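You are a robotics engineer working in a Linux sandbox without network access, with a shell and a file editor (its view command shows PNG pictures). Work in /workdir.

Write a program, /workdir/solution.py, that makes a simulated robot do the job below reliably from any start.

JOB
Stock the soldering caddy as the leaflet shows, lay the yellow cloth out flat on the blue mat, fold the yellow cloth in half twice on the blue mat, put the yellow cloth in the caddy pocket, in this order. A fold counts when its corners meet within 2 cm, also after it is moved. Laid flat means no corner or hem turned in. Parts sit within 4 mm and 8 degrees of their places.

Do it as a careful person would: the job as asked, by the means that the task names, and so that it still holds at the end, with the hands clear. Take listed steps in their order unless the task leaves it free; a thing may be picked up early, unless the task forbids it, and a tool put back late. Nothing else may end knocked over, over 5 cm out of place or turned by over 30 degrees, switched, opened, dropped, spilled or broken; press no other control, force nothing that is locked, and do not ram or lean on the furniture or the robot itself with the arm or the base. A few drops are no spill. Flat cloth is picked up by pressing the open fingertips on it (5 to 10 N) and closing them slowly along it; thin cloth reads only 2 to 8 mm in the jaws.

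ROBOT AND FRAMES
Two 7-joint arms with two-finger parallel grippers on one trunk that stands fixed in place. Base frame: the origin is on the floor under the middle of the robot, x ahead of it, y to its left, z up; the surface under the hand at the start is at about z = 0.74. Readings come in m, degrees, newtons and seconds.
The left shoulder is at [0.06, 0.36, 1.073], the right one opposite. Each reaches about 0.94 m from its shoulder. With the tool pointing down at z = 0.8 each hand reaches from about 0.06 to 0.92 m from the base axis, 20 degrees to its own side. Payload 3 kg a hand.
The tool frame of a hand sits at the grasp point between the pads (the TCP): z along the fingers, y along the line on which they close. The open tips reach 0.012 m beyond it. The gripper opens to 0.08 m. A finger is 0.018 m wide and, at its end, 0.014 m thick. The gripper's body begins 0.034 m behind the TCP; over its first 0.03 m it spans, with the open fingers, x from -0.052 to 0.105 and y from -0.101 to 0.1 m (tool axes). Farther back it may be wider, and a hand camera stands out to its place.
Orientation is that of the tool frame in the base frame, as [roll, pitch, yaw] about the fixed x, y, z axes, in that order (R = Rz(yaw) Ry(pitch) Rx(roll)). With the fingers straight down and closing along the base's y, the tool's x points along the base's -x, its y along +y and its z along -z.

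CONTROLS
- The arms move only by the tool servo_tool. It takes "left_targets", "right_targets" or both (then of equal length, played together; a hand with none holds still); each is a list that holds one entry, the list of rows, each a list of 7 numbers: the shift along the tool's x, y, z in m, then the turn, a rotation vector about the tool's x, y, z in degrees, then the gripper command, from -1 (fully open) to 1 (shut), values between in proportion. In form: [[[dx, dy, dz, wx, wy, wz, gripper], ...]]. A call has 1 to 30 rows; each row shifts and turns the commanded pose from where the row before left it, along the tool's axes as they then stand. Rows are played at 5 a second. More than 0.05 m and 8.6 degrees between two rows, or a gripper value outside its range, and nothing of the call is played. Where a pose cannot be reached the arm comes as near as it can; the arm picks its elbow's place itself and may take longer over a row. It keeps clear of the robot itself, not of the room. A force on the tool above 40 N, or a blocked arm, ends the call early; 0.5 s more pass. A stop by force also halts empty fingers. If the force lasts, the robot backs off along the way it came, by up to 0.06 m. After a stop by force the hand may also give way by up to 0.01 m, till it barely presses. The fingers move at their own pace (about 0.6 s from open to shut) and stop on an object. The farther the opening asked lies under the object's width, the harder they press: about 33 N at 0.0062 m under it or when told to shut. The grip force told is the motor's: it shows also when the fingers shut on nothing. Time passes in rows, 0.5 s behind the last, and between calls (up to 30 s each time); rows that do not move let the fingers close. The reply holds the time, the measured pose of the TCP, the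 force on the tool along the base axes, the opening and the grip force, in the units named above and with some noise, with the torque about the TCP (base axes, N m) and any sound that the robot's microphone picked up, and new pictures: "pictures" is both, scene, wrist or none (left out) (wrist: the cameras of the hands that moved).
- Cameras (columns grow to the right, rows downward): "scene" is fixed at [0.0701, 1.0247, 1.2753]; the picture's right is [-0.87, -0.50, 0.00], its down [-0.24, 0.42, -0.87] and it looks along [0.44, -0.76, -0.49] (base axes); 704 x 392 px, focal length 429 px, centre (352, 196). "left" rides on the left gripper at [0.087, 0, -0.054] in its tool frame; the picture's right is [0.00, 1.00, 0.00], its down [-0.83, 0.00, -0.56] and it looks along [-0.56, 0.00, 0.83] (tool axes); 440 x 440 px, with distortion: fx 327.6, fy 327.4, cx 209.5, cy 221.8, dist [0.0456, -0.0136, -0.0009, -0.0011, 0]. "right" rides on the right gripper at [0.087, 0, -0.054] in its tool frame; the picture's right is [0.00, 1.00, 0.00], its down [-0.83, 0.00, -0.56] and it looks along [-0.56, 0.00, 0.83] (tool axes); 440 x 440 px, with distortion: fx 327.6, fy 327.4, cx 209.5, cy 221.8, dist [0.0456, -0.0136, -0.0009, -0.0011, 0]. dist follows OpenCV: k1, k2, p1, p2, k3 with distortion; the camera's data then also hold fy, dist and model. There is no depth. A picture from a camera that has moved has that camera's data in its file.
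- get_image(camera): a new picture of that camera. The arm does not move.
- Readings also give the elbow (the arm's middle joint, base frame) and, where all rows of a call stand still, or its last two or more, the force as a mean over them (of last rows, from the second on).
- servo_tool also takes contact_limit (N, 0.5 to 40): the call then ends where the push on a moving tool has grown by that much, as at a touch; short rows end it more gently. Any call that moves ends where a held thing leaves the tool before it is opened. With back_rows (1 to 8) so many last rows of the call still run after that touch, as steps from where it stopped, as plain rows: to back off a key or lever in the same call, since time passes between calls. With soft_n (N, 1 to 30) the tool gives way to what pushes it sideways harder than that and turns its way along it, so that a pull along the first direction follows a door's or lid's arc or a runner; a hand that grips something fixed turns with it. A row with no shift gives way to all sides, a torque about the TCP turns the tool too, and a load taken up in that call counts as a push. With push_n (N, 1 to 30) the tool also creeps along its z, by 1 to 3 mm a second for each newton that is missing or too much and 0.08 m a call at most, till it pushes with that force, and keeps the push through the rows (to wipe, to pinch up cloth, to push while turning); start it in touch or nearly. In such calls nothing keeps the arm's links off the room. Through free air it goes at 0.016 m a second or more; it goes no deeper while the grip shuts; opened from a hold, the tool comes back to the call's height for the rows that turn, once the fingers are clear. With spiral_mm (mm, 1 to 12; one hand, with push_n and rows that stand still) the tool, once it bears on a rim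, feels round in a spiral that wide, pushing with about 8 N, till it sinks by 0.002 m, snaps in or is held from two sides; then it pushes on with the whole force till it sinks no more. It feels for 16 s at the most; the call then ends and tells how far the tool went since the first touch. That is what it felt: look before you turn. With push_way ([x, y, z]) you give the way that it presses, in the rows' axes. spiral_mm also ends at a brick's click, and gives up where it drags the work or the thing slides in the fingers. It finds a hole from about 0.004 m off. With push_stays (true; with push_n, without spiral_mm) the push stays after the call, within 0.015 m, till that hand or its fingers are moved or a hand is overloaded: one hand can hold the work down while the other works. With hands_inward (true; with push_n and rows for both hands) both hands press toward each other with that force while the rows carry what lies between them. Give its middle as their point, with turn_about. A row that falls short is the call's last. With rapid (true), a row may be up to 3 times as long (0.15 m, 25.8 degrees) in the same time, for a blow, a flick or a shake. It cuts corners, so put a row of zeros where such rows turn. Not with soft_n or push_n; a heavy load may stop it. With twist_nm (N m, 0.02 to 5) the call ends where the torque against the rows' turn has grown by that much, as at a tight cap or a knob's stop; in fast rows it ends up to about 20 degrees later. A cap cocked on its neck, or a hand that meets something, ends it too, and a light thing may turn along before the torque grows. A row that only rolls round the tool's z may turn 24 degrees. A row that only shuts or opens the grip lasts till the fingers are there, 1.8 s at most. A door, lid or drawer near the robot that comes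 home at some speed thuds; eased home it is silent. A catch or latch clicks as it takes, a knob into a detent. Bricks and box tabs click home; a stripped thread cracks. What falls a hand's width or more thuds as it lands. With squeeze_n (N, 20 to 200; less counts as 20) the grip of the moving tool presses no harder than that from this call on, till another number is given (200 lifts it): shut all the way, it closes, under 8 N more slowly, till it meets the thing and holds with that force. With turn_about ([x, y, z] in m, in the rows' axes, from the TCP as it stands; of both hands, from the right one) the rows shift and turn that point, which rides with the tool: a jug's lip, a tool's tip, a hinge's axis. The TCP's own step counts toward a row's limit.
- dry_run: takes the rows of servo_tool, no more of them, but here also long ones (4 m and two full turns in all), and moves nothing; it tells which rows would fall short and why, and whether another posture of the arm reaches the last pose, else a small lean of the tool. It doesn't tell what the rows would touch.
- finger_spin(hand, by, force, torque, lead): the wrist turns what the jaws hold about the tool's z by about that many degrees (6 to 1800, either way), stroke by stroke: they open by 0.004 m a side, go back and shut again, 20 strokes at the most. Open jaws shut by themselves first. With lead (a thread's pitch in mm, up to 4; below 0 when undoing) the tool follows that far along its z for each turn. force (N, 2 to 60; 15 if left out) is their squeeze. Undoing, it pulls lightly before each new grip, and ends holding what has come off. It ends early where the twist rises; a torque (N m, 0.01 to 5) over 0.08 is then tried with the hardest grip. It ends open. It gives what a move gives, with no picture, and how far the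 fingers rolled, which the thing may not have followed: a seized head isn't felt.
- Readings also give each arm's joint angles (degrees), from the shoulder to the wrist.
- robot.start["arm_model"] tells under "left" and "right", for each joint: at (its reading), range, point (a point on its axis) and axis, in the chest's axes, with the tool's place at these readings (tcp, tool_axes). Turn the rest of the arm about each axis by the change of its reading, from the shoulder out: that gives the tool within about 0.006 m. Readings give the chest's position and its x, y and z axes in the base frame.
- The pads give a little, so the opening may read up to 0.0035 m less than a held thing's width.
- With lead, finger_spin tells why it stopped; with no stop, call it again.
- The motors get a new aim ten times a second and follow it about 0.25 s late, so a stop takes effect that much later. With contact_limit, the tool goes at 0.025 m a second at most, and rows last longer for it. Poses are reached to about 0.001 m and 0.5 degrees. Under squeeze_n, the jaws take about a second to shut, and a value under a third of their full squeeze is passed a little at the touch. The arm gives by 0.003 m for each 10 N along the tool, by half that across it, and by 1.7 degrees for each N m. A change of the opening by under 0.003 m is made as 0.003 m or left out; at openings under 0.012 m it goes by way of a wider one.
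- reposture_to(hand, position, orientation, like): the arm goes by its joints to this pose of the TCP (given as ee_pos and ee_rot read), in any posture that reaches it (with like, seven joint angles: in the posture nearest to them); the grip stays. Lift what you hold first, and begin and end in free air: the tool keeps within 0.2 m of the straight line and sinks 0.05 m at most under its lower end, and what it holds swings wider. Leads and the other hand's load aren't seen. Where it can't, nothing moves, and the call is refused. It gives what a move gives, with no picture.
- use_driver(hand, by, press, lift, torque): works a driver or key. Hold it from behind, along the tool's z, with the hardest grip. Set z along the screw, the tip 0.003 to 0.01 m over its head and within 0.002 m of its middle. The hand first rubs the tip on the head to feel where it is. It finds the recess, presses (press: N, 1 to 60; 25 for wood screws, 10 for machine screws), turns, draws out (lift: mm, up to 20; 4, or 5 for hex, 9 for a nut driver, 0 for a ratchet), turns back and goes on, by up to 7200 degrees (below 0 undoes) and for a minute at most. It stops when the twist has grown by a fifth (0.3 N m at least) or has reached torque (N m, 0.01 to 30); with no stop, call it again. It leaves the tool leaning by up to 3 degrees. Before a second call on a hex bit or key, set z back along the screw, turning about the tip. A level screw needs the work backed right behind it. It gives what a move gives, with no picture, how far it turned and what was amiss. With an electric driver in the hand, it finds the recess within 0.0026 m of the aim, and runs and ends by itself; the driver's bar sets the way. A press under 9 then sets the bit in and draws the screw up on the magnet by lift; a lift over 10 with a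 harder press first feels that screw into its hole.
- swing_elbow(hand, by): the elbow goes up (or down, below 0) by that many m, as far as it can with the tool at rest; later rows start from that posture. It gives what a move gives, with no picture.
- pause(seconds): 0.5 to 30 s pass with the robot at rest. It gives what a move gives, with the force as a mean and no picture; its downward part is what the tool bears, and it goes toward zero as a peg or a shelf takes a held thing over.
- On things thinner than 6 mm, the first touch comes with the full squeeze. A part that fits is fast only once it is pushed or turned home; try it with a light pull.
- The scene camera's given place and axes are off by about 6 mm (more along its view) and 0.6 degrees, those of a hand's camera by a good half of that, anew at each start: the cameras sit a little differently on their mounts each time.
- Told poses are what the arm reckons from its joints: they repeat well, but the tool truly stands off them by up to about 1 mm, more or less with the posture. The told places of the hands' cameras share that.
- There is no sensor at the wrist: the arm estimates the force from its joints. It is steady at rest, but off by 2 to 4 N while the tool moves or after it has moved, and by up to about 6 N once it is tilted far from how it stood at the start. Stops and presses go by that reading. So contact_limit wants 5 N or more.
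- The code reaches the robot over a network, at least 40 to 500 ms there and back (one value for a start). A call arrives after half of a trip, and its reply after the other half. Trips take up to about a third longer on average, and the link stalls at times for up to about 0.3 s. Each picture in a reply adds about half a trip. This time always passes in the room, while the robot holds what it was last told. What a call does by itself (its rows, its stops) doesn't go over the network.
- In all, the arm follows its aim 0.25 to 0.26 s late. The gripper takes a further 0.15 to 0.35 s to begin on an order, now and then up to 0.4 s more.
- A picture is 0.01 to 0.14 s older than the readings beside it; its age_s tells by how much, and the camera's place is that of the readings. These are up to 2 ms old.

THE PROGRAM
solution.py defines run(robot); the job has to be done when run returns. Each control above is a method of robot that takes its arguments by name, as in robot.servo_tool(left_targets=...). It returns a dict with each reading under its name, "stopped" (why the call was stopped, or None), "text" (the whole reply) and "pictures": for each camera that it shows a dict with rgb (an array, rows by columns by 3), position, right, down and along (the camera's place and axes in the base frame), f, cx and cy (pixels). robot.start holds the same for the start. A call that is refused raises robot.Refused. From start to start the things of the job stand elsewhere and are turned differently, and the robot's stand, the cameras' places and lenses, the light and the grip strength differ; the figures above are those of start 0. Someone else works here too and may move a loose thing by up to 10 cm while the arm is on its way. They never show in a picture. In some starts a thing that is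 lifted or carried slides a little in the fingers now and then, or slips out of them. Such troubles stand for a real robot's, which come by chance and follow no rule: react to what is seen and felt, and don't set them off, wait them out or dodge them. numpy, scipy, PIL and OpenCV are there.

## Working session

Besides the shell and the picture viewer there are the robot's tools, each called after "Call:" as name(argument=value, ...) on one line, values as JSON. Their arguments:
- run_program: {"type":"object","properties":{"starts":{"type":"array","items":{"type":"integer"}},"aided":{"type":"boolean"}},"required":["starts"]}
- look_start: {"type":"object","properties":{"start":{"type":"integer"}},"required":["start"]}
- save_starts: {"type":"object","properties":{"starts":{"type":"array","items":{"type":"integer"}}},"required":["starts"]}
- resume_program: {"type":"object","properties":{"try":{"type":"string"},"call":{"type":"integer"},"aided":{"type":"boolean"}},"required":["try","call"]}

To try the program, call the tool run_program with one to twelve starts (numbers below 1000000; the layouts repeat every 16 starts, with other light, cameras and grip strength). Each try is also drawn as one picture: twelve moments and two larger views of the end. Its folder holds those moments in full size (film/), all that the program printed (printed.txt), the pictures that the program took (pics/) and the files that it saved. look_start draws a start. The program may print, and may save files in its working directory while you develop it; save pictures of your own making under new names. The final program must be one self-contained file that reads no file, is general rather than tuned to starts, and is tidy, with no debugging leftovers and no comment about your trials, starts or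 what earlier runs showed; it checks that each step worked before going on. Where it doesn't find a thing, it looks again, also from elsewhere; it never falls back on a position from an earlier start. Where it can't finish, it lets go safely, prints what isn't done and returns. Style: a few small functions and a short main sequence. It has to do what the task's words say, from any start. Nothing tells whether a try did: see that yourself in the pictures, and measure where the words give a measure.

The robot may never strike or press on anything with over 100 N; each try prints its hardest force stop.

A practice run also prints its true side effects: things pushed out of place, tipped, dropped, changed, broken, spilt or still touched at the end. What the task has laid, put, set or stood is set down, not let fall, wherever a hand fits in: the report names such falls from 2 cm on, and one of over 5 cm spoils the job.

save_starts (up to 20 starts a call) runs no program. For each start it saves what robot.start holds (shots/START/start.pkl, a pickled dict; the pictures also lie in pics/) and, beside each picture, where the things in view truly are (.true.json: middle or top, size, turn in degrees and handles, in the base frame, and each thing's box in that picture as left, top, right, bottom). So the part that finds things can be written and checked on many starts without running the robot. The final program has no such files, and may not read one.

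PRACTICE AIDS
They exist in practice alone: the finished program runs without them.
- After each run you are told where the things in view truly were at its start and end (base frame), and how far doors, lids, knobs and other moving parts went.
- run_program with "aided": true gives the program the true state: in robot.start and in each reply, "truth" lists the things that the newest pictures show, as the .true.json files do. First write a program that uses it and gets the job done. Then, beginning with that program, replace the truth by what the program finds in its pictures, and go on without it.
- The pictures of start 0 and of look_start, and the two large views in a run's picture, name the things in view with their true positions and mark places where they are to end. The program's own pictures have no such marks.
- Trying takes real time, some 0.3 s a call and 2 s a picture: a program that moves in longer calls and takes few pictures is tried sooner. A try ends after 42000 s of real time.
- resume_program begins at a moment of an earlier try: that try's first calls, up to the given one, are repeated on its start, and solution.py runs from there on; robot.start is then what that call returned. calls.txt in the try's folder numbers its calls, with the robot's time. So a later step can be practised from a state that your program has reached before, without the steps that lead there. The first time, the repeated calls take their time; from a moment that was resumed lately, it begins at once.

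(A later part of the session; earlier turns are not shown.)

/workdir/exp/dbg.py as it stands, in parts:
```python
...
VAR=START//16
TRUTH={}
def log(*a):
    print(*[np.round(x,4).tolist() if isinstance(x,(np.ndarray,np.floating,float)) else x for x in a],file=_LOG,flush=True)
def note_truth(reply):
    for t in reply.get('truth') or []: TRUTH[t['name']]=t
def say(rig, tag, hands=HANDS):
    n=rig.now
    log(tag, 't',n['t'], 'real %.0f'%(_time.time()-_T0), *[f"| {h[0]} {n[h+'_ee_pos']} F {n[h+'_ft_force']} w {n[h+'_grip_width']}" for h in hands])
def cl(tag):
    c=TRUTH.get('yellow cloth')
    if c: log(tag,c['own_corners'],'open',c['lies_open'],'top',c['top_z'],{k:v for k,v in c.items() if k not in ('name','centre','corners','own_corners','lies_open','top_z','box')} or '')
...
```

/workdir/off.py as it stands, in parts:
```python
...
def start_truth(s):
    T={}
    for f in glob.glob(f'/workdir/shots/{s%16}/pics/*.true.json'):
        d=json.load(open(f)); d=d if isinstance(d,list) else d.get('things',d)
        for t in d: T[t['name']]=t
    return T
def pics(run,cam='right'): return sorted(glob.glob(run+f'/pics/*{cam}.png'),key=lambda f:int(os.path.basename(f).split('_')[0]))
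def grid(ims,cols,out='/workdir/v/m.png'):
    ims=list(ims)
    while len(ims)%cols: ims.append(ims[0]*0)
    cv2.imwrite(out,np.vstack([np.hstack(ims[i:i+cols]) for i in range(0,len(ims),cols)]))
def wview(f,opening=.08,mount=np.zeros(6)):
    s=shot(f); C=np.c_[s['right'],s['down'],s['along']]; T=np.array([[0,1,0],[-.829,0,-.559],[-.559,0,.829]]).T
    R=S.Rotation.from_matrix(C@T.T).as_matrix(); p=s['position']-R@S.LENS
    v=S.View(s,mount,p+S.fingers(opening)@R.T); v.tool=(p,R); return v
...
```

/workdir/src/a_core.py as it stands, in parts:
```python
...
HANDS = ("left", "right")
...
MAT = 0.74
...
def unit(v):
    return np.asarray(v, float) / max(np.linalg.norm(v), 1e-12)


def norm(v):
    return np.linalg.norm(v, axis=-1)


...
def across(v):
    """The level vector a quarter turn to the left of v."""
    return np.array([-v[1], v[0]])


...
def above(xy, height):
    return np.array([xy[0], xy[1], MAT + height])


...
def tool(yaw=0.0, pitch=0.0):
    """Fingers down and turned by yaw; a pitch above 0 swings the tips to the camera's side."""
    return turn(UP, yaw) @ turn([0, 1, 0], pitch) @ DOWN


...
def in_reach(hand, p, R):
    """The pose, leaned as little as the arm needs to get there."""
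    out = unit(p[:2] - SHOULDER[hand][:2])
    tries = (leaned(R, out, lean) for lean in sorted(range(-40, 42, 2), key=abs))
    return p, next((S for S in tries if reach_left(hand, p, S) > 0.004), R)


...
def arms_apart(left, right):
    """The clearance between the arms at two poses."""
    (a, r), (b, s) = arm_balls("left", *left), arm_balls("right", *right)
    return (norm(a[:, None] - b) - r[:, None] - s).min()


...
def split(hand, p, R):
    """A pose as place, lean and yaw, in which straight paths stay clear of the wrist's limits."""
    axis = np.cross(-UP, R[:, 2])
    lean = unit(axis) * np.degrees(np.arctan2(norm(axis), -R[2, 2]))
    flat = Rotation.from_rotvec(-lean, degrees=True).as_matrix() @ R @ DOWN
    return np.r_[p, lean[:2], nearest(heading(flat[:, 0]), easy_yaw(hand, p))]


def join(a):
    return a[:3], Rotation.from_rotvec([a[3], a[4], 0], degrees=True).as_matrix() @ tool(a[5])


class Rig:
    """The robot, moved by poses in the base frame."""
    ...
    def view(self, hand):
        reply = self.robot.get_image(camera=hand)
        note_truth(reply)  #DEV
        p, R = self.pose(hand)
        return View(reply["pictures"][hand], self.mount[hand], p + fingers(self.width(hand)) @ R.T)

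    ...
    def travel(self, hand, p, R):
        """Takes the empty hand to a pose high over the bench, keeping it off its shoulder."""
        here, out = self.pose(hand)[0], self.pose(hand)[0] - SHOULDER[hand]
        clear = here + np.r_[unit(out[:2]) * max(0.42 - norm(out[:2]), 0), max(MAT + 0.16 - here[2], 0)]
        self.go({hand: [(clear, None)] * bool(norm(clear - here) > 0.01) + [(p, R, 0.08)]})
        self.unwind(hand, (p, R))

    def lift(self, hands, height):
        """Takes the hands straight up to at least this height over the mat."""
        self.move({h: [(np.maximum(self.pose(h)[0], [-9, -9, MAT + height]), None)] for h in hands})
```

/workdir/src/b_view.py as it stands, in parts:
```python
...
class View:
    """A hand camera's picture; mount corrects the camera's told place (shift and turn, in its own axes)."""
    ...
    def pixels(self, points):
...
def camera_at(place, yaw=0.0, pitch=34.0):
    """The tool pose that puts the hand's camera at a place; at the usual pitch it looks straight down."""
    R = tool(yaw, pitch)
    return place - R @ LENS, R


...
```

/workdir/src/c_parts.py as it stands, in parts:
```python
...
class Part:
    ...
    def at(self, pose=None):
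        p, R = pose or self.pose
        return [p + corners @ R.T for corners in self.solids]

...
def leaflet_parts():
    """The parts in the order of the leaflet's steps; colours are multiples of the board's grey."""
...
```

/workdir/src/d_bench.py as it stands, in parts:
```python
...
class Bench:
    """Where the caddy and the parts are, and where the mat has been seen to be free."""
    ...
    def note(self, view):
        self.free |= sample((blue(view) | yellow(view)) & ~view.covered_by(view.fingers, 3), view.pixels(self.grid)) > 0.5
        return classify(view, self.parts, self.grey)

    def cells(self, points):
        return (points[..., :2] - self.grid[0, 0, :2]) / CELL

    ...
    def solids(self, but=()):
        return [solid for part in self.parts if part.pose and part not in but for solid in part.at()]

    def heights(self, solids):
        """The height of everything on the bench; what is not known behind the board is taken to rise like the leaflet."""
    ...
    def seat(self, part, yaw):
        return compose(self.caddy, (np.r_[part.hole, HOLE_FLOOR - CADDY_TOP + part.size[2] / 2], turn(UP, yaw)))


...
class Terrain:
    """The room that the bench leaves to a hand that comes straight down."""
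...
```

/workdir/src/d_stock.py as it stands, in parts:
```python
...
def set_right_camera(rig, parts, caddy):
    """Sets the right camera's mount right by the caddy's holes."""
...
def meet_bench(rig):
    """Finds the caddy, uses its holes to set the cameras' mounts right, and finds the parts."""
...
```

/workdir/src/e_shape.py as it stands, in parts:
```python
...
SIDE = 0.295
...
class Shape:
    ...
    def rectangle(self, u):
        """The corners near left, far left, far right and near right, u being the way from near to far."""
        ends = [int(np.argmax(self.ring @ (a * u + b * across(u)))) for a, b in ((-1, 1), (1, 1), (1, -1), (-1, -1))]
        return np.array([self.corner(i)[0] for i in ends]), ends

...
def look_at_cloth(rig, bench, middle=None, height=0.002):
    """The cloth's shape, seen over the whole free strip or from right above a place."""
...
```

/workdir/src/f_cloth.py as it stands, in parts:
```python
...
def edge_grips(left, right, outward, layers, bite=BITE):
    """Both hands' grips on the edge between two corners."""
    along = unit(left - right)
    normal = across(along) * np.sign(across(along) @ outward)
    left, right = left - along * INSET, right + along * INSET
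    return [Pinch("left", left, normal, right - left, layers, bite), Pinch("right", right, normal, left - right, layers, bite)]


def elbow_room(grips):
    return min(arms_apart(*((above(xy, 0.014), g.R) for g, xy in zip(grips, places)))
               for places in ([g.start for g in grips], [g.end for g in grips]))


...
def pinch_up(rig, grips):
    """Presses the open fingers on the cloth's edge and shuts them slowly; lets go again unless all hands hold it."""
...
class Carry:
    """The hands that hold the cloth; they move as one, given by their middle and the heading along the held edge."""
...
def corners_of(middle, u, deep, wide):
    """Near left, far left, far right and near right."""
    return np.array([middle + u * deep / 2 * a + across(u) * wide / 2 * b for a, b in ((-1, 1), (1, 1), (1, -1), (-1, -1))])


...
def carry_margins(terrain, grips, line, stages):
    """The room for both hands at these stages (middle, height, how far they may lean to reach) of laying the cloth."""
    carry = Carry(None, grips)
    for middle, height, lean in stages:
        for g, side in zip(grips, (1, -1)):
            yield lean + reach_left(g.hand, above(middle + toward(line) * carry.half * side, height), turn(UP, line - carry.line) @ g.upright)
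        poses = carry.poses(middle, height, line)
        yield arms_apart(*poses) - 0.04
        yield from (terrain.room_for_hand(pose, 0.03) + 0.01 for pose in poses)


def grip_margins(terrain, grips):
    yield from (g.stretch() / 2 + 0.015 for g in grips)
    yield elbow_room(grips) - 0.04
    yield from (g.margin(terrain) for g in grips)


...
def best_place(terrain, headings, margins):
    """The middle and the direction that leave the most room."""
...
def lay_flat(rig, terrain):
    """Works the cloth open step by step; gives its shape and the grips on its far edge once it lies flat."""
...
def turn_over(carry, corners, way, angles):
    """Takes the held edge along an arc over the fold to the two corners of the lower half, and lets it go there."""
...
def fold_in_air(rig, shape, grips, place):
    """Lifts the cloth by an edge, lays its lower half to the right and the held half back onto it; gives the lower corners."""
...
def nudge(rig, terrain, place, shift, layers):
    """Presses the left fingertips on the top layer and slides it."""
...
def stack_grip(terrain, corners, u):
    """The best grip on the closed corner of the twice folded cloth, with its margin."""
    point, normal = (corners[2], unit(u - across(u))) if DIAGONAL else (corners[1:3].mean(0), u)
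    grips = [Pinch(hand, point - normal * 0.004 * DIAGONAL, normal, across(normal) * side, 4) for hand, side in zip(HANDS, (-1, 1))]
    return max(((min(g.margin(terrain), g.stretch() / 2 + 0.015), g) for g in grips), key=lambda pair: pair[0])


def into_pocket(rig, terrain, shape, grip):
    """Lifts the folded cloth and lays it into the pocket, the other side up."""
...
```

```bash
cd /workdir && cat > exp/e21.py <<'E'
PICS='wrist'; TRIES=10
NEAT=[.045,.07][VAR%2]; NEAT2=[.045,.06][VAR%2]; DIAGONAL=(VAR//2)%2
def true(): return np.array(TRUTH['yellow cloth']['own_corners'])
def gaps(tag):
    c=true(); log(tag,'gaps',np.sort([norm(c[i]-c[j]) for i in range(4) for j in range(i)]).round(3),'z',((c[:,2]-MAT)*1000).round())
def depths(shape,way):
    c=shape.rectangle(way)[0]; return np.array([(c[1]-c[0])@way,(c[2]-c[3])@way]),c
def run(robot):
    rig=Rig(robot); note_truth(robot.start); log('VARIANT',NEAT,DIAGONAL)
    try: chain(rig)
    except Unfinished as why: print('UNFINISHED',why)
    say(rig,'END')
def chain(rig):
    bench=meet_bench(rig)
    for p in bench.parts: p.pose=bench.seat(p,90)
    look_at_cloth(rig,bench); terrain=Terrain(bench,bench.solids())
    shape,grips=lay_flat(rig,terrain); log('FLAT',rig.now['t']); gaps('FLAT')
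    c=true(); top=[int(np.argmin(norm(c[:,:2]-g.point))) for g in grips]
    low=[min((j for j in range(4) if j not in top),key=lambda j:norm(c[j]-c[i])) for i in top]
    place=best_place(terrain,range(20,71,10),strip_margins); middle,u=place; way=across(u)
    if not pinch_up(rig,grips): return
    lower=fold_in_air(rig,shape,grips,place)
    for k in range(4):
        shape=look_at_cloth(rig,bench,middle,.006); gaps('ONCE'); c=true(); g=(c[low]-c[top])[:,:2]; D,R=depths(shape,way)
        log('  EST',(2*D[::-1]-SIDE).round(3),'true along',(g@way).round(3),'lateral',(g@u).round(3),'lower err',(lower-c[low,:2]).round(3))
        i=int(np.argmax(norm(g)))
        if k==3 or norm(g[i])<.007 or norm(g[i])>.08: break
        nudge(rig,terrain,c[top[i],:2]-way*.045-u*(1-2*i)*.035,g[i],2)
    if norm(g).max()>.04: return
    R=shape.rectangle(u)[0]; u=unit(R[1]+R[2]-R[0]-R[3]); grips=edge_grips(R[1],R[2],u,2,NEAT2); log('  margins',np.round(list(grip_margins(terrain,grips)),3))
    if not pinch_up(rig,grips): return
    turn_over(Carry(rig,grips),R[[0,3]],-u,(170,150,120,90,65,40,20,7,0))
    middle=R.mean(0)-u*SIDE/4; mv,st=[low[0],top[0]],[low[1],top[1]]
    for k in range(3):
        shape=look_at_cloth(rig,bench,middle,.008); gaps('TWICE'); c=true(); g=(c[st].mean(0)-c[mv].mean(0))[:2]; D,Q=depths(shape,-u)
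        log('  EST',(2*D[::-1]-SIDE).round(3),'true along',(g@-u).round(3),'lateral',(g@across(u)).round(3),'rel',((c[[low[1],top[1],top[0],low[0]],:2]-R[0])@np.c_[-u,across(u)]).round(3))
        if k==2 or norm(g)<.007 or norm(g)>.08: break
        nudge(rig,terrain,c[mv].mean(0)[:2]+u*.045-across(u)*.05,g,4)
    m,grip=stack_grip(terrain,shape.rectangle(u)[0],u); log('  stack',m,grip.hand)
    if not pinch_up(rig,[grip]): return
    into_pocket(rig,terrain,shape,grip)
    rig.lift(HANDS,.16); rig.travel('left',above(bench.pocket+[0,.4],.28),tool(-60))
    rig.travel('right',*in_reach('right',*camera_at(above(bench.pocket-[0,.06],.36),70,22))); rig.view('right'); gaps('POCKET'); cl('end')
E
./build.sh src/a_core.py src/b_view.py exp/dbg.py src/c_parts.py src/d_find.py src/d_bench.py src/d_stock.py src/e_shape.py src/f_cloth.py exp/e21.py
cat > t_place.py <<'E'
from off import *
import time
S.log=lambda *a: print(*[np.round(x,3).tolist() if isinstance(x,np.ndarray) else x for x in a])
S.NEAT,S.NEAT2,S.DIAGONAL=.07,.06,int(sys.argv[1]); ims=[]
for run in sorted(glob.glob('runs/024_*')):
    s=int(run.split('start')[1]); T=start_truth(s); bc=T['caddy board']['centre']; c=(np.array([bc[0],bc[1]+.035,.772]),np.eye(3))
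    f=[f for f in pics(run)[1:] if (v:=view(f)).at[2]>1.15 and v.R[2,2]<-.85][0]; v=wview(f)
    b=S.Bench(c,S.leaflet_parts(),[v]); b.grey=np.array([90.,90,90]); b.note(v)
    for p in b.parts: p.pose=b.seat(p,90)
    t=time.time(); ter=S.Terrain(b,b.solids()); print(s%16,b.corner,'%.1f'%(time.time()-t))
    a=S.best_place(ter,range(0,21,5),S.flat_margins); d=S.best_place(ter,range(20,71,10),S.strip_margins); print('%.1f'%(time.time()-t))
    im=cv2.applyColorMap(np.uint8(np.clip((b.heights(b.solids())-.74)*2500,0,255)),cv2.COLORMAP_JET)
    for cs in (S.corners_of(*a,S.SIDE,S.SIDE),S.corners_of(*d,S.SIDE,S.SIDE/2)): cv2.polylines(im,[np.int32(b.cells(cs)[:,::-1])],True,(255,255,255))
    ims.append(im[::-1,::-1][20:340,230:])
grid(ims,3)
E
python3 t_place.py 1 | cut -c1-330
```

```text
1610 solution.py
8 [ 0.25 -0.03] 0.4
  place [0.195, -0.2] 13.0 [0.011, 0.092, 0.031, 0.103, 0.009, 0.015, 0.29, 0.054, 0.093, 0.091, 0.157, 0.237, 0.323, 0.105, 0.131, 0.226]
  place [0.235, -0.225] 43.0 [0.025, 0.095, 0.079, 0.019, 0.028, 0.012, 0.157, 0.159, 0.019, 0.234, 0.058, 0.172, 0.16, 0.019, 0.285, 0.11, 0.136, 0.029, 0.087, 0.012, 0.178, 0.234, 0.025, 0.059, 0.037, 0.222, 0.061, 0.154, 0.106, 0.051, 0.114, 0.01]
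1.4
3 [ 0.3  -0.08] 0.3
  place [0.175, -0.19] 0.0 [0.023, 0.134, 0.033, 0.105, 0.023, 0.044, 0.27, 0.053, 0.105, 0.059, 0.205, 0.142, 0.318, 0.105, 0.141, 0.198]
  place [0.195, -0.225] 43.0 [0.025, 0.117, 0.082, 0.019, 0.059, 0.014, 0.108, 0.179, 0.019, 0.241, 0.098, 0.122, 0.186, 0.013, 0.294, 0.15, 0.093, 0.036, 0.095, 0.076, 0.215, 0.192, 0.022, 0.059, 0.037, 0.23, 0.018, 0.173, 0.115, 0.055, 0.153, 0.014]
1.8
2 [0.35 0.07] 0.4
  place [0.195, -0.21] -3.0000000000000004 [0.035, 0.125, 0.066, 0.105, 0.073, 0.038, 0.271, 0.125, 0.105, 0.071, 0.198, 0.149, 0.255, 0.105, 0.244, 0.505]
  place [0.2, -0.24] 33.0 [0.023, 0.101, 0.112, 0.019, 0.091, 0.086, 0.221, 0.188, 0.019, 0.239, 0.13, 0.258, 0.17, 0.019, 0.282, 0.187, 0.118, 0.113, 0.088, 0.115, 0.239, 0.212, 0.137, 0.084, 0.057, 0.209, 0.05, 0.193, 0.096, 0.158, 0.19, 0.045]
1.2
5 [ 0.3  -0.08] 0.3
  place [0.195, -0.21] -3.0000000000000004 [0.035, 0.152, 0.04, 0.105, 0.038, 0.036, 0.244, 0.068, 0.105, 0.071, 0.196, 0.104, 0.303, 0.124, 0.253, 0.164]
  place [0.205, -0.205] 40.0 [0.04, 0.116, 0.087, 0.019, 0.045, 0.076, 0.129, 0.175, 0.019, 0.217, 0.103, 0.148, 0.177, 0.019, 0.264, 0.154, 0.094, 0.043, 0.099, 0.071, 0.222, 0.192, 0.038, 0.072, 0.017, 0.197, 0.019, 0.17, 0.11, 0.183, 0.159, 0.017]
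2.0
0 [ 0.4  -0.08] 0.4
  place [0.19, -0.2] 10.0 [0.014, 0.166, 0.1, 0.1, 0.013, 0.092, 0.193, 0.195, 0.091, 0.085, 0.228, 0.084, 0.188, 0.124, 0.207, 0.273]
  place [0.165, -0.185] 50.0 [0.009, 0.12, 0.121, 0.019, 0.009, 0.041, 0.097, 0.26, 0.015, 0.215, 0.227, 0.109, 0.267, 0.008, 0.276, 0.25, 0.088, 0.115, 0.105, 0.043, 0.251, 0.186, 0.097, 0.105, 0.009, 0.216, 0.012, 0.254, 0.118, 0.096, 0.292, 0.053]
1.3
4 [ 0.25 -0.03] 0.2
  place [0.2, -0.235] 0.0 [0.023, 0.123, 0.02, 0.105, 0.028, 0.02, 0.286, 0.027, 0.103, 0.103, 0.165, 0.164, 0.342, 0.105, 0.174, 0.426]
  place [0.245, -0.235] 43.0 [0.015, 0.102, 0.084, 0.019, 0.02, 0.064, 0.144, 0.17, 0.019, 0.251, 0.048, 0.159, 0.172, 0.019, 0.275, 0.1, 0.122, 0.038, 0.099, 0.015, 0.172, 0.22, 0.031, 0.066, 0.047, 0.229, 0.047, 0.165, 0.107, 0.098, 0.103, 0.015]
0.9
6 [ 0.35 -0.13] 0.3
  place [0.17, -0.18] 0.0 [0.018, 0.164, 0.057, 0.105, 0.016, 0.097, 0.213, 0.105, 0.099, 0.049, 0.279, 0.083, 0.271, 0.127, 0.222, 0.293]
  place [0.16, -0.22] 59.99999999999999 [0.017, 0.128, 0.091, 0.012, 0.039, 0.054, 0.018, 0.252, 0.013, 0.257, 0.211, 0.014, 0.28, 0.039, 0.259, 0.236, 0.086, 0.084, 0.105, 0.073, 0.28, 0.18, 0.048, 0.096, 0.037, 0.284, 0.017, 0.245, 0.129, 0.13, 0.261, 0.029]
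1.0
10 [ 0.3  -0.13] 0.2
  place [0.25, -0.185] 13.0 [0.029, 0.159, 0.085, 0.091, 0.031, 0.034, 0.184, 0.172, 0.077, 0.075, 0.136, 0.105, 0.221, 0.106, 0.217, 0.407]
  place [0.2, -0.225] 59.99999999999999 [0.015, 0.128, 0.085, 0.012, 0.043, 0.053, 0.017, 0.243, 0.013, 0.249, 0.047, 0.012, 0.273, 0.039, 0.257, 0.072, 0.089, 0.076, 0.105, 0.077, 0.184, 0.183, 0.039, 0.096, 0.043, 0.241, 0.02, 0.238, 0.129, 0.166, 0.102, 0.024]
1.0
15 [ 0.25 -0.08] 0.3
  place [0.25, -0.185] 13.0 [0.029, 0.124, 0.058, 0.098, 0.031, 0.028, 0.251, 0.112, 0.086, 0.075, 0.13, 0.174, 0.271, 0.1, 0.169, 0.231]
  place [0.265, -0.15] 23.0 [0.043, 0.119, 0.082, 0.019, 0.03, 0.094, 0.207, 0.124, 0.019, 0.131, 0.123, 0.252, 0.104, 0.019, 0.157, 0.174, 0.084, 0.063, 0.081, 0.06, 0.145, 0.175, 0.096, 0.077, 0.015, 0.081, 0.018, 0.131, 0.088, 0.17, 0.185, 0.016]
1.4
1 [0.35 0.02] 0.2
  place [0.19, -0.22] -3.0000000000000004 [0.03, 0.14, 0.061, 0.105, 0.028, 0.04, 0.287, 0.11, 0.105, 0.081, 0.201, 0.122, 0.264, 0.109, 0.165, 0.41]
  place [0.19, -0.22] 29.999999999999996 [0.02, 0.11, 0.102, 0.019, 0.044, 0.09, 0.207, 0.169, 0.019, 0.213, 0.153, 0.246, 0.151, 0.019, 0.254, 0.207, 0.101, 0.093, 0.087, 0.044, 0.235, 0.194, 0.118, 0.084, 0.039, 0.18, 0.032, 0.173, 0.093, 0.152, 0.209, 0.035]
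0.6
13 [ 0.35 -0.08] 0.3
  place [0.195, -0.2] 5.0 [0.03, 0.156, 0.073, 0.105, 0.032, 0.088, 0.222, 0.137, 0.098, 0.077, 0.235, 0.101, 0.241, 0.12, 0.26, 0.234]
  place [0.19, -0.18] 40.0 [0.017, 0.119, 0.105, 0.019, 0.019, 0.077, 0.136, 0.205, 0.019, 0.191, 0.183, 0.159, 0.202, 0.019, 0.243, 0.214, 0.086, 0.081, 0.105, 0.047, 0.219, 0.184, 0.078, 0.105, 0.009, 0.174, 0.011, 0.201, 0.108, 0.171, 0.265, 0.036]
1.2
7 [ 0.3  -0.08] 0.2
  place [0.185, -0.21] 0.0 [0.033, 0.144, 0.039, 0.105, 0.037, 0.034, 0.248, 0.066, 0.102, 0.079, 0.199, 0.122, 0.307, 0.11, 0.162, 0.345]
  place [0.2, -0.205] 43.0 [0.037, 0.111, 0.085, 0.019, 0.039, 0.017, 0.124, 0.179, 0.019, 0.221, 0.099, 0.139, 0.184, 0.017, 0.273, 0.144, 0.104, 0.041, 0.099, 0.069, 0.226, 0.203, 0.031, 0.068, 0.017, 0.208, 0.029, 0.173, 0.11, 0.065, 0.155, 0.016]
1.2
numpy/lib/_nanfunctions_impl.py:1216: RuntimeWarning: All-NaN slice encountered
  return fnb._ureduce(a, func=_nanmedian, keepdims=keepdims,
```

View /workdir/v/m.png

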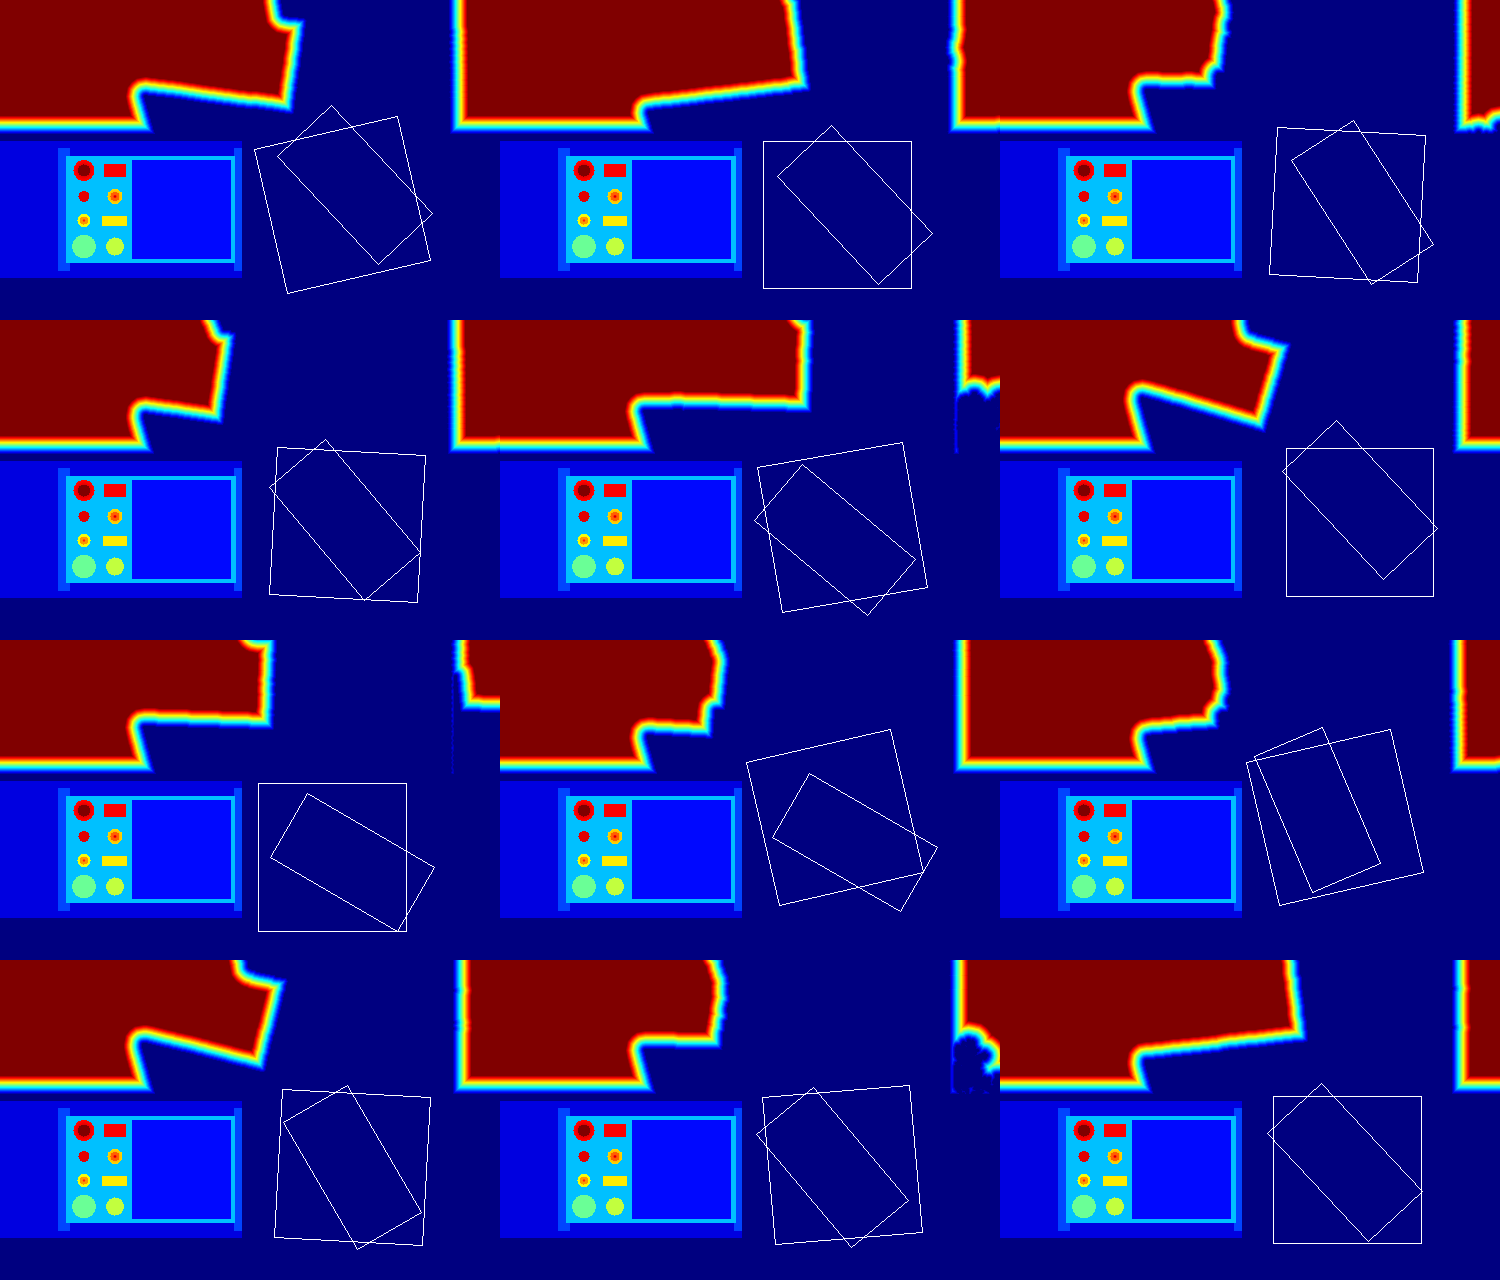

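```bash
cd /workdir && cat fake.py t_smoke.py
```

```text
# smoke test: a robot that only integrates rows and hands out saved pictures
from off import *
import pickle
from scipy.spatial.transform import Rotation as Ro
class Fake:
    class Refused(Exception): pass
    def __init__(s,start,files):
        s.start=pickle.load(open(f'/workdir/shots/{start%16}/start.pkl','rb')); s.start['truth']=list(start_truth(start).values()); s.n=dict(s.start); s.files=list(files); s.calls=0
    def servo_tool(s,**k):
        s.calls+=1; n=dict(s.n)
        for h in('left','right'):
            if h+'_targets' in k:
                rows=k[h+'_targets'][0]; assert 1<=len(rows)<=30,len(rows)
                p=np.array(n[h+'_ee_pos']); R=Ro.from_euler('xyz',n[h+'_ee_rot'],degrees=True)
                for r in rows:
                    assert np.linalg.norm(r[:3])<=.05 and np.linalg.norm(r[3:6])<=8.6,r
                    p=p+R.apply(r[:3]); R=R*Ro.from_rotvec(r[3:6],degrees=True); assert p[2]>.750,p
                n[h+'_ee_pos']=p.round(4).tolist(); n[h+'_ee_rot']=R.as_euler('xyz',degrees=True).round(2).tolist(); n[h+'_grip_width']=max(.002,(1-r[6])*.04)
        if 'left_targets' in k and 'right_targets' in k: assert len(k['left_targets'][0])==len(k['right_targets'][0])
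        n['text']=''; n['t']=round(n['t']+len(rows)/5+.7,1); s.n=n; return n
    def reposture_to(s,**k): return s.n
    def dry_run(s,**k): return {'text':'every row is in reach'}
    def get_image(s,camera):
        if s.n[camera+'_ee_pos'][2]>1.1 and len(s.files)>1 or not hasattr(s,'f'): s.f=s.files.pop(0)
        return {'pictures':{camera:shot(s.f)}}
if __name__=='__main__':
    r=Fake(49,[f'runs/010_start49/pics/{k:03d}_right.png' for k in (80,89,97,97,97)])
    S.corner_below=lambda rig,hand,way,outward: rig.pose(hand)[0][:2]+way*.07+outward*.018
    S.note_truth(r.start); S.run(r); print(r.calls,r.n['t']); print(open('/tmp/off/log.txt').read()[-1500:])
from fake import *
fs=[f for f in pics('runs/010_start49')[1:] if view(f).at[2]>1.15]
r=Fake(49,fs+fs[-1:]*3); S.START=1
S.corner_below=lambda rig,hand,way,outward: rig.pose(hand)[0][:2]+way*.07+outward*.018
S.note_truth(r.start); S.run(r); print(r.calls,r.n['t']); print('\n'.join(l[:110] for l in open('/tmp/off/log.txt').read().split('\n') if 'state' not in l and 'pinched' not in l and 'flat?' not in l)[-1800:])
```

```bash
cd /workdir && python3 - <<'E'
def sub(f,a,b,n=1):
    s=open(f).read(); assert s.count(a)>=1,(f,a); open(f,'w').write(s.replace(a,b) if n==0 else s.replace(a,b,n))
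f='src/f_cloth.py'
sub(f,'yield arms_apart(*poses) - 0.04','yield 2 * (arms_apart(*poses) - 0.04)')
sub(f,'yield elbow_room(grips) - 0.04','yield 2 * (elbow_room(grips) - 0.04)')
sub('exp/e21.py','look_at_cloth(rig,bench); terrain','look_at_cloth(rig,bench); bench.free=ndimage.minimum_filter1d(bench.free,25); terrain')
E
./build.sh src/a_core.py src/b_view.py exp/dbg.py src/c_parts.py src/d_find.py src/d_bench.py src/d_stock.py src/e_shape.py src/f_cloth.py exp/e21.py
cat > t_smoke.py <<'E'
# smoke test of the cloth chain with a synthetic cloth
from fake import *
L=int(sys.argv[1]); S.NEAT,S.NEAT2,S.DIAGONAL=(.07,.06,1) if L%2 else (.045,.045,0)
T=start_truth(L); bc=T['caddy board']['centre']; c=(np.array([bc[0],bc[1]+.035,.772]),np.eye(3)); C=np.array(bc[:2])-[.185,.25]
W={'poly':C+[.2,-.2]+np.array([[0,.06],[.07,0],[.02,-.08],[-.06,-.03]])}
def setc(poly,own): W['poly']=poly; S.TRUTH['yellow cloth']={'own_corners':np.c_[own,[.745]*4].tolist(),'lies_open':1,'top_z':.75}
class F(Fake):
    def get_image(s,camera):
        p=np.array(s.n[camera+'_ee_pos']); R=Ro.from_euler('xyz',s.n[camera+'_ee_rot'],degrees=True).as_matrix()
        d=dict(position=p+R@S.LENS,right=R@[0,1,0],down=R@[-.829,0,-.559],along=R@[-.559,0,.829],f=327.,cx=215.,cy=220.,rgb=np.zeros((440,440,3),np.uint8)+np.uint8([60,100,140]))
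        v=S.View(d,np.zeros(6)); cv2.fillPoly(d['rgb'],[np.int32(v.pixels(np.c_[W['poly'],[.744]*len(W['poly'])])*16)],(220,180,10),shift=4); cv2.fillPoly(d['rgb'],[np.int32(v.pixels(np.array([[C[0]+.41,C[1]+y,.74] for y in (-.12,.3)]+[[C[0]+.7,C[1]+y,.74] for y in (.3,-.12)])))],(220,220,220))
        return {'pictures':{camera:d}}
r=F(L,[]); del r.start['truth']; setc(W['poly'],W['poly'])
def mb(rig):
    b=S.Bench(c,S.leaflet_parts(),[rig.view('left')]); b.grey=np.array([90.,90,90])
    fc=S.fit_caddy; S.set_right_camera(rig,b.parts,c); rig.mount['right']*=0; return b
S.meet_bench=mb
def wrap(name,after,before=None):
    f=getattr(S,name)
    def g(*a):
        if before: before(*a)
        x=f(*a); after(*a); return x
    setattr(S,name,g)
wrap('sweep',lambda *a: setc(C+[.2,-.2]+np.array([[.1,.14],[.1,-.14],[-.1,-.05],[-.12,.14]]),W['poly']))
wrap('spread',lambda rig,sh,place,*a: setc(*[S.corners_of(*place,.295,.295)]*2))
def strip(rig,sh,g,place,top=0):
    k=S.corners_of(*place,.295,.15); setc(k,np.array([k[1],k[1]-S.across(place[1])*.02,k[0]-S.across(place[1])*.01,k[0]])); W['place']=place
wrap('fold_in_air',strip,strip)
def twice(carry,corners,way,angles):
    if len(angles)>7: m,u=W['place']; k=S.corners_of(m-u*.074,u,.15,.15); setc(k,np.array([k[0]+u*.01,k[0]+u*.01,k[0],k[0]]))
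wrap('turn_over',twice)
S.run(r); print(r.calls,r.n['t']); print('\n'.join(l[:170] for l in open('/tmp/off/log.txt').read().split('\n') if 'state' not in l and 'close' not in l and 'flat?' not in l)[-4500:])
E
python3 t_smoke.py 3 2>&1 | tail -50;  python3 t_smoke.py 8 2>&1 | tail -8
```

```text
1610 solution.py
48 127.4
VARIANT 0.07 1
right mount [0.0, 0.0, 0.0, 0.0, 0.0, 0.0] 0.0
  place [0.195, -0.21] 8.0 [0.023, 0.137, 0.052, 0.199, 0.024, 0.092, 0.238, 0.098, 0.176, 0.091, 0.283, 0.144, 0.283, 0.204, 0.143, 0.235]
  sweep left [0.4446, -0.3097]
pinched 1 bite 0.045 stretch [0.31] t 34.8 real 1 | l [0.4816, -0.2992, 0.7644] F [-0.1, 0.0, 0.0] w 0.002
let go flipped False way [-0.57  0.82] t 42.2 real 1 | l [0.44, -0.15, 0.77] F [-0.1, 0.0, 0.0] w 0.002
  plan 1.5323 right [[0.6007, -0.1552], [0.6007, -0.4052]] 0.13
pinched 1 bite 0.045 stretch [0.25 0.04] t 64.9 real 1 | l [0.5622, -0.1552, 0.7644] F [-0.1, 0.0, 0.0] w 0.002 | r [0.5622, -0.4052, 0.7644] F [0.0, -0.2, 0.0] w 0.002
tightened 0.250 to 0.349 t 74.1 real 1 | l [0.5693, -0.1003, 1.042] F [-0.1, 0.0, 0.0] w 0.002 | r [0.6187, -0.4519, 1.042] F [0.0, -0.2, 0.0] w 0.002
let go flipped True way [-0.99 -0.14] t 80.1 real 1 | l [0.3692, -0.1314, 0.757] F [-0.1, 0.0, 0.0] w 0.002 | r [0.4178, -0.4771, 0.757] F [0.0, -0.2, 0.0] w 0.002
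FLAT 91.5
FLAT gaps [0.078, 0.088, 0.123, 0.147, 0.152, 0.155] z [1.0, 1.0, 1.0, 20.0]
  place [0.19, -0.23] 43.0 [0.02, 0.117, 0.08, 0.037, 0.063, 0.01, 0.106, 0.176, 0.037, 0.247, 0.222, 0.119, 0.184, 0.026, 0.301, 0.272, 0.093, 0.031, 0.19, 0.084, 0.275,
pinched 1 bite 0.070 stretch [0.24 0.08] t 106.0 real 3 | l [0.5609, -0.1465, 0.7642] F [-0.1, 0.0, 0.0] w 0.002 | r [0.5989, -0.4108, 0.7642] F [0.0, -0.2, 0.0] w 0.002
  below [0.4397, -0.2561] [[0.5485, -0.1552], [0.3316, -0.3578]]
  true [[0.544, -0.235, 0.741], [0.485, -0.3, 0.741], [0.408, -0.291, 0.741], [0.458, -0.149, 0.76]] open 0.22 top 0.817 
let go flipped True way [-0.68  0.73] t 117.8 real 3 | l [0.5806, -0.2114, 0.758] F [-0.1, 0.0, 0.0] w 0.002 | r [0.3855, -0.3937, 0.758] F [0.0, -0.2, 0.0] w 0.002
ONCE gaps [0.078, 0.088, 0.123, 0.147, 0.152, 0.155] z [1.0, 1.0, 1.0, 20.0]
  EST [0.003, 0.003] true along [0.122, 0.059] lateral [-0.004, -0.05] lower err [[0.09, -0.006], [-0.076, -0.067]]
END t 127.4 real 3 | l [0.48, 0.34, 1.02] F [-0.1, 0.0, 0.0] w 0.08 | r [0.5384, -0.2924, 1.0215] F [0.0, -0.2, 0.0] w 0.08

pinched 1 bite 0.045 stretch [0.18 0.06] t 108.2 real 2 | l [0.5273, -0.0851, 0.7644] F [0.1, -0.1, 0.0] w 0.002 | r [0.5865, -0.3452, 0.7644] F [0.1, -0.1, 0.0] w 0.002
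  below [0.4398, -0.1981] [[0.564, -0.1177], [0.3159, -0.2795]]
  true [[0.587, -0.156, 0.749], [0.549, -0.227, 0.741], [0.441, -0.249, 0.741], [0.394, -0.144, 0.741]] open 0.25 top 0.802 
let go flipped True way [-0.55  0.84] t 120.8 real 2 | l [0.5724, -0.1576, 0.758] F [0.1, -0.1, 0.0] w 0.002 | r [0.349, -0.3033, 0.7598] F [0.1, -0.1, 0.0] w 0.002
ONCE gaps [0.081, 0.11, 0.115, 0.173, 0.176, 0.194] z [9.0, 1.0, 1.0, 1.0]
  EST [0.003, 0.004] true along [0.002, 0.04] lateral [-0.173, -0.103] lower err [[0.123, 0.131], [-0.125, -0.031]]
END t 130.4 real 2 | l [0.43, 0.39, 1.02] F [0.1, -0.1, 0.0] w 0.08 | r [0.5284, -0.2424, 1.0215] F [0.1, -0.1, 0.0] w 0.08
```

```bash
cd /workdir && ls && wc -l src/* exp/e21.py exp/dbg.py && cat t_smoke.py
```

```text
__pycache__
build.sh
exp
fake.py
lg.sh
m.py
off.py
pics
runs
seq.py
shots
solution.py
src
start0
t_box.py
t_caddy0.py
t_cal.py
t_cls.py
t_col.py
t_dbg.py
t_dry.py
t_dry2.py
t_ear.py
t_find.py
t_fold.py
t_hov.py
t_once.py
t_pin.py
t_place.py
t_plan.py
t_plan2.py
t_plan3.py
t_prof.py
t_rel.py
t_smoke.py
t_train.py
t_train2.py
t_why.py
t_zoom.py
top.py
v
   295 src/a_core.py
   116 src/b_view.py
    52 src/b_view_old.py
    31 src/c_bench.py
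    31 src/c_bench_old.py
    99 src/c_parts.py
    96 src/core0.py
    83 src/d_bench.py
   148 src/d_find.py
   351 src/d_stock.py
   285 src/e_cloth.py
    77 src/e_shape.py
   356 src/f_cloth.py
   256 src/f_cloth_021.py
   317 src/f_cloth_024.py
    34 src/view0.py
    43 exp/e21.py
    22 exp/dbg.py
  2692 total
# smoke test of the cloth chain with a synthetic cloth
from fake import *
L=int(sys.argv[1]); S.NEAT,S.NEAT2,S.DIAGONAL=(.07,.06,1) if L%2 else (.045,.045,0)
T=start_truth(L); bc=T['caddy board']['centre']; c=(np.array([bc[0],bc[1]+.035,.772]),np.eye(3)); C=np.array(bc[:2])-[.185,.25]
W={'poly':C+[.2,-.2]+np.array([[0,.06],[.07,0],[.02,-.08],[-.06,-.03]])}
def setc(poly,own): W['poly']=poly; S.TRUTH['yellow cloth']={'own_corners':np.c_[own,[.745]*4].tolist(),'lies_open':1,'top_z':.75}
class F(Fake):
    def get_image(s,camera):
        p=np.array(s.n[camera+'_ee_pos']); R=Ro.from_euler('xyz',s.n[camera+'_ee_rot'],degrees=True).as_matrix()
        d=dict(position=p+R@S.LENS,right=R@[0,1,0],down=R@[-.829,0,-.559],along=R@[-.559,0,.829],f=327.,cx=215.,cy=220.,rgb=np.zeros((440,440,3),np.uint8)+np.uint8([60,100,140]))
        v=S.View(d,np.zeros(6)); cv2.fillPoly(d['rgb'],[np.int32(v.pixels(np.c_[W['poly'],[.744]*len(W['poly'])])*16)],(220,180,10),shift=4); cv2.fillPoly(d['rgb'],[np.int32(v.pixels(np.array([[C[0]+.41,C[1]+y,.74] for y in (-.12,.3)]+[[C[0]+.7,C[1]+y,.74] for y in (.3,-.12)])))],(220,220,220))
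        return {'pictures':{camera:d}}
r=F(L,[]); del r.start['truth']; setc(W['poly'],W['poly'])
def mb(rig):
    b=S.Bench(c,S.leaflet_parts(),[rig.view('left')]); b.grey=np.array([90.,90,90])
    fc=S.fit_caddy; S.set_right_camera(rig,b.parts,c); rig.mount['right']*=0; return b
S.meet_bench=mb
def wrap(name,after,before=None):
    f=getattr(S,name)
    def g(*a):
        if before: before(*a)
        x=f(*a); after(*a); return x
    setattr(S,name,g)
wrap('sweep',lambda *a: setc(C+[.2,-.2]+np.array([[.1,.14],[.1,-.14],[-.1,-.05],[-.12,.14]]),W['poly']))
wrap('spread',lambda rig,sh,place,*a: setc(*[S.corners_of(*place,.295,.295)]*2))
def strip(rig,sh,g,place,top=0):
    k=S.corners_of(*place,.295,.15); setc(k,np.array([k[1],k[1]-S.across(place[1])*.02,k[0]-S.across(place[1])*.01,k[0]])); W['place']=place
wrap('fold_in_air',strip,strip)
def twice(carry,corners,way,angles):
    if len(angles)>7: m,u=W['place']; k=S.corners_of(m-u*.074,u,.15,.15); setc(k,np.array([k[0]+u*.01,k[0]+u*.01,k[0],k[0]]))
wrap('turn_over',twice)
S.run(r); print(r.calls,r.n['t']); print('\n'.join(l[:170] for l in open('/tmp/off/log.txt').read().split('\n') if 'state' not in l and 'close' not in l and 'flat?' not in l)[-4500:])
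```

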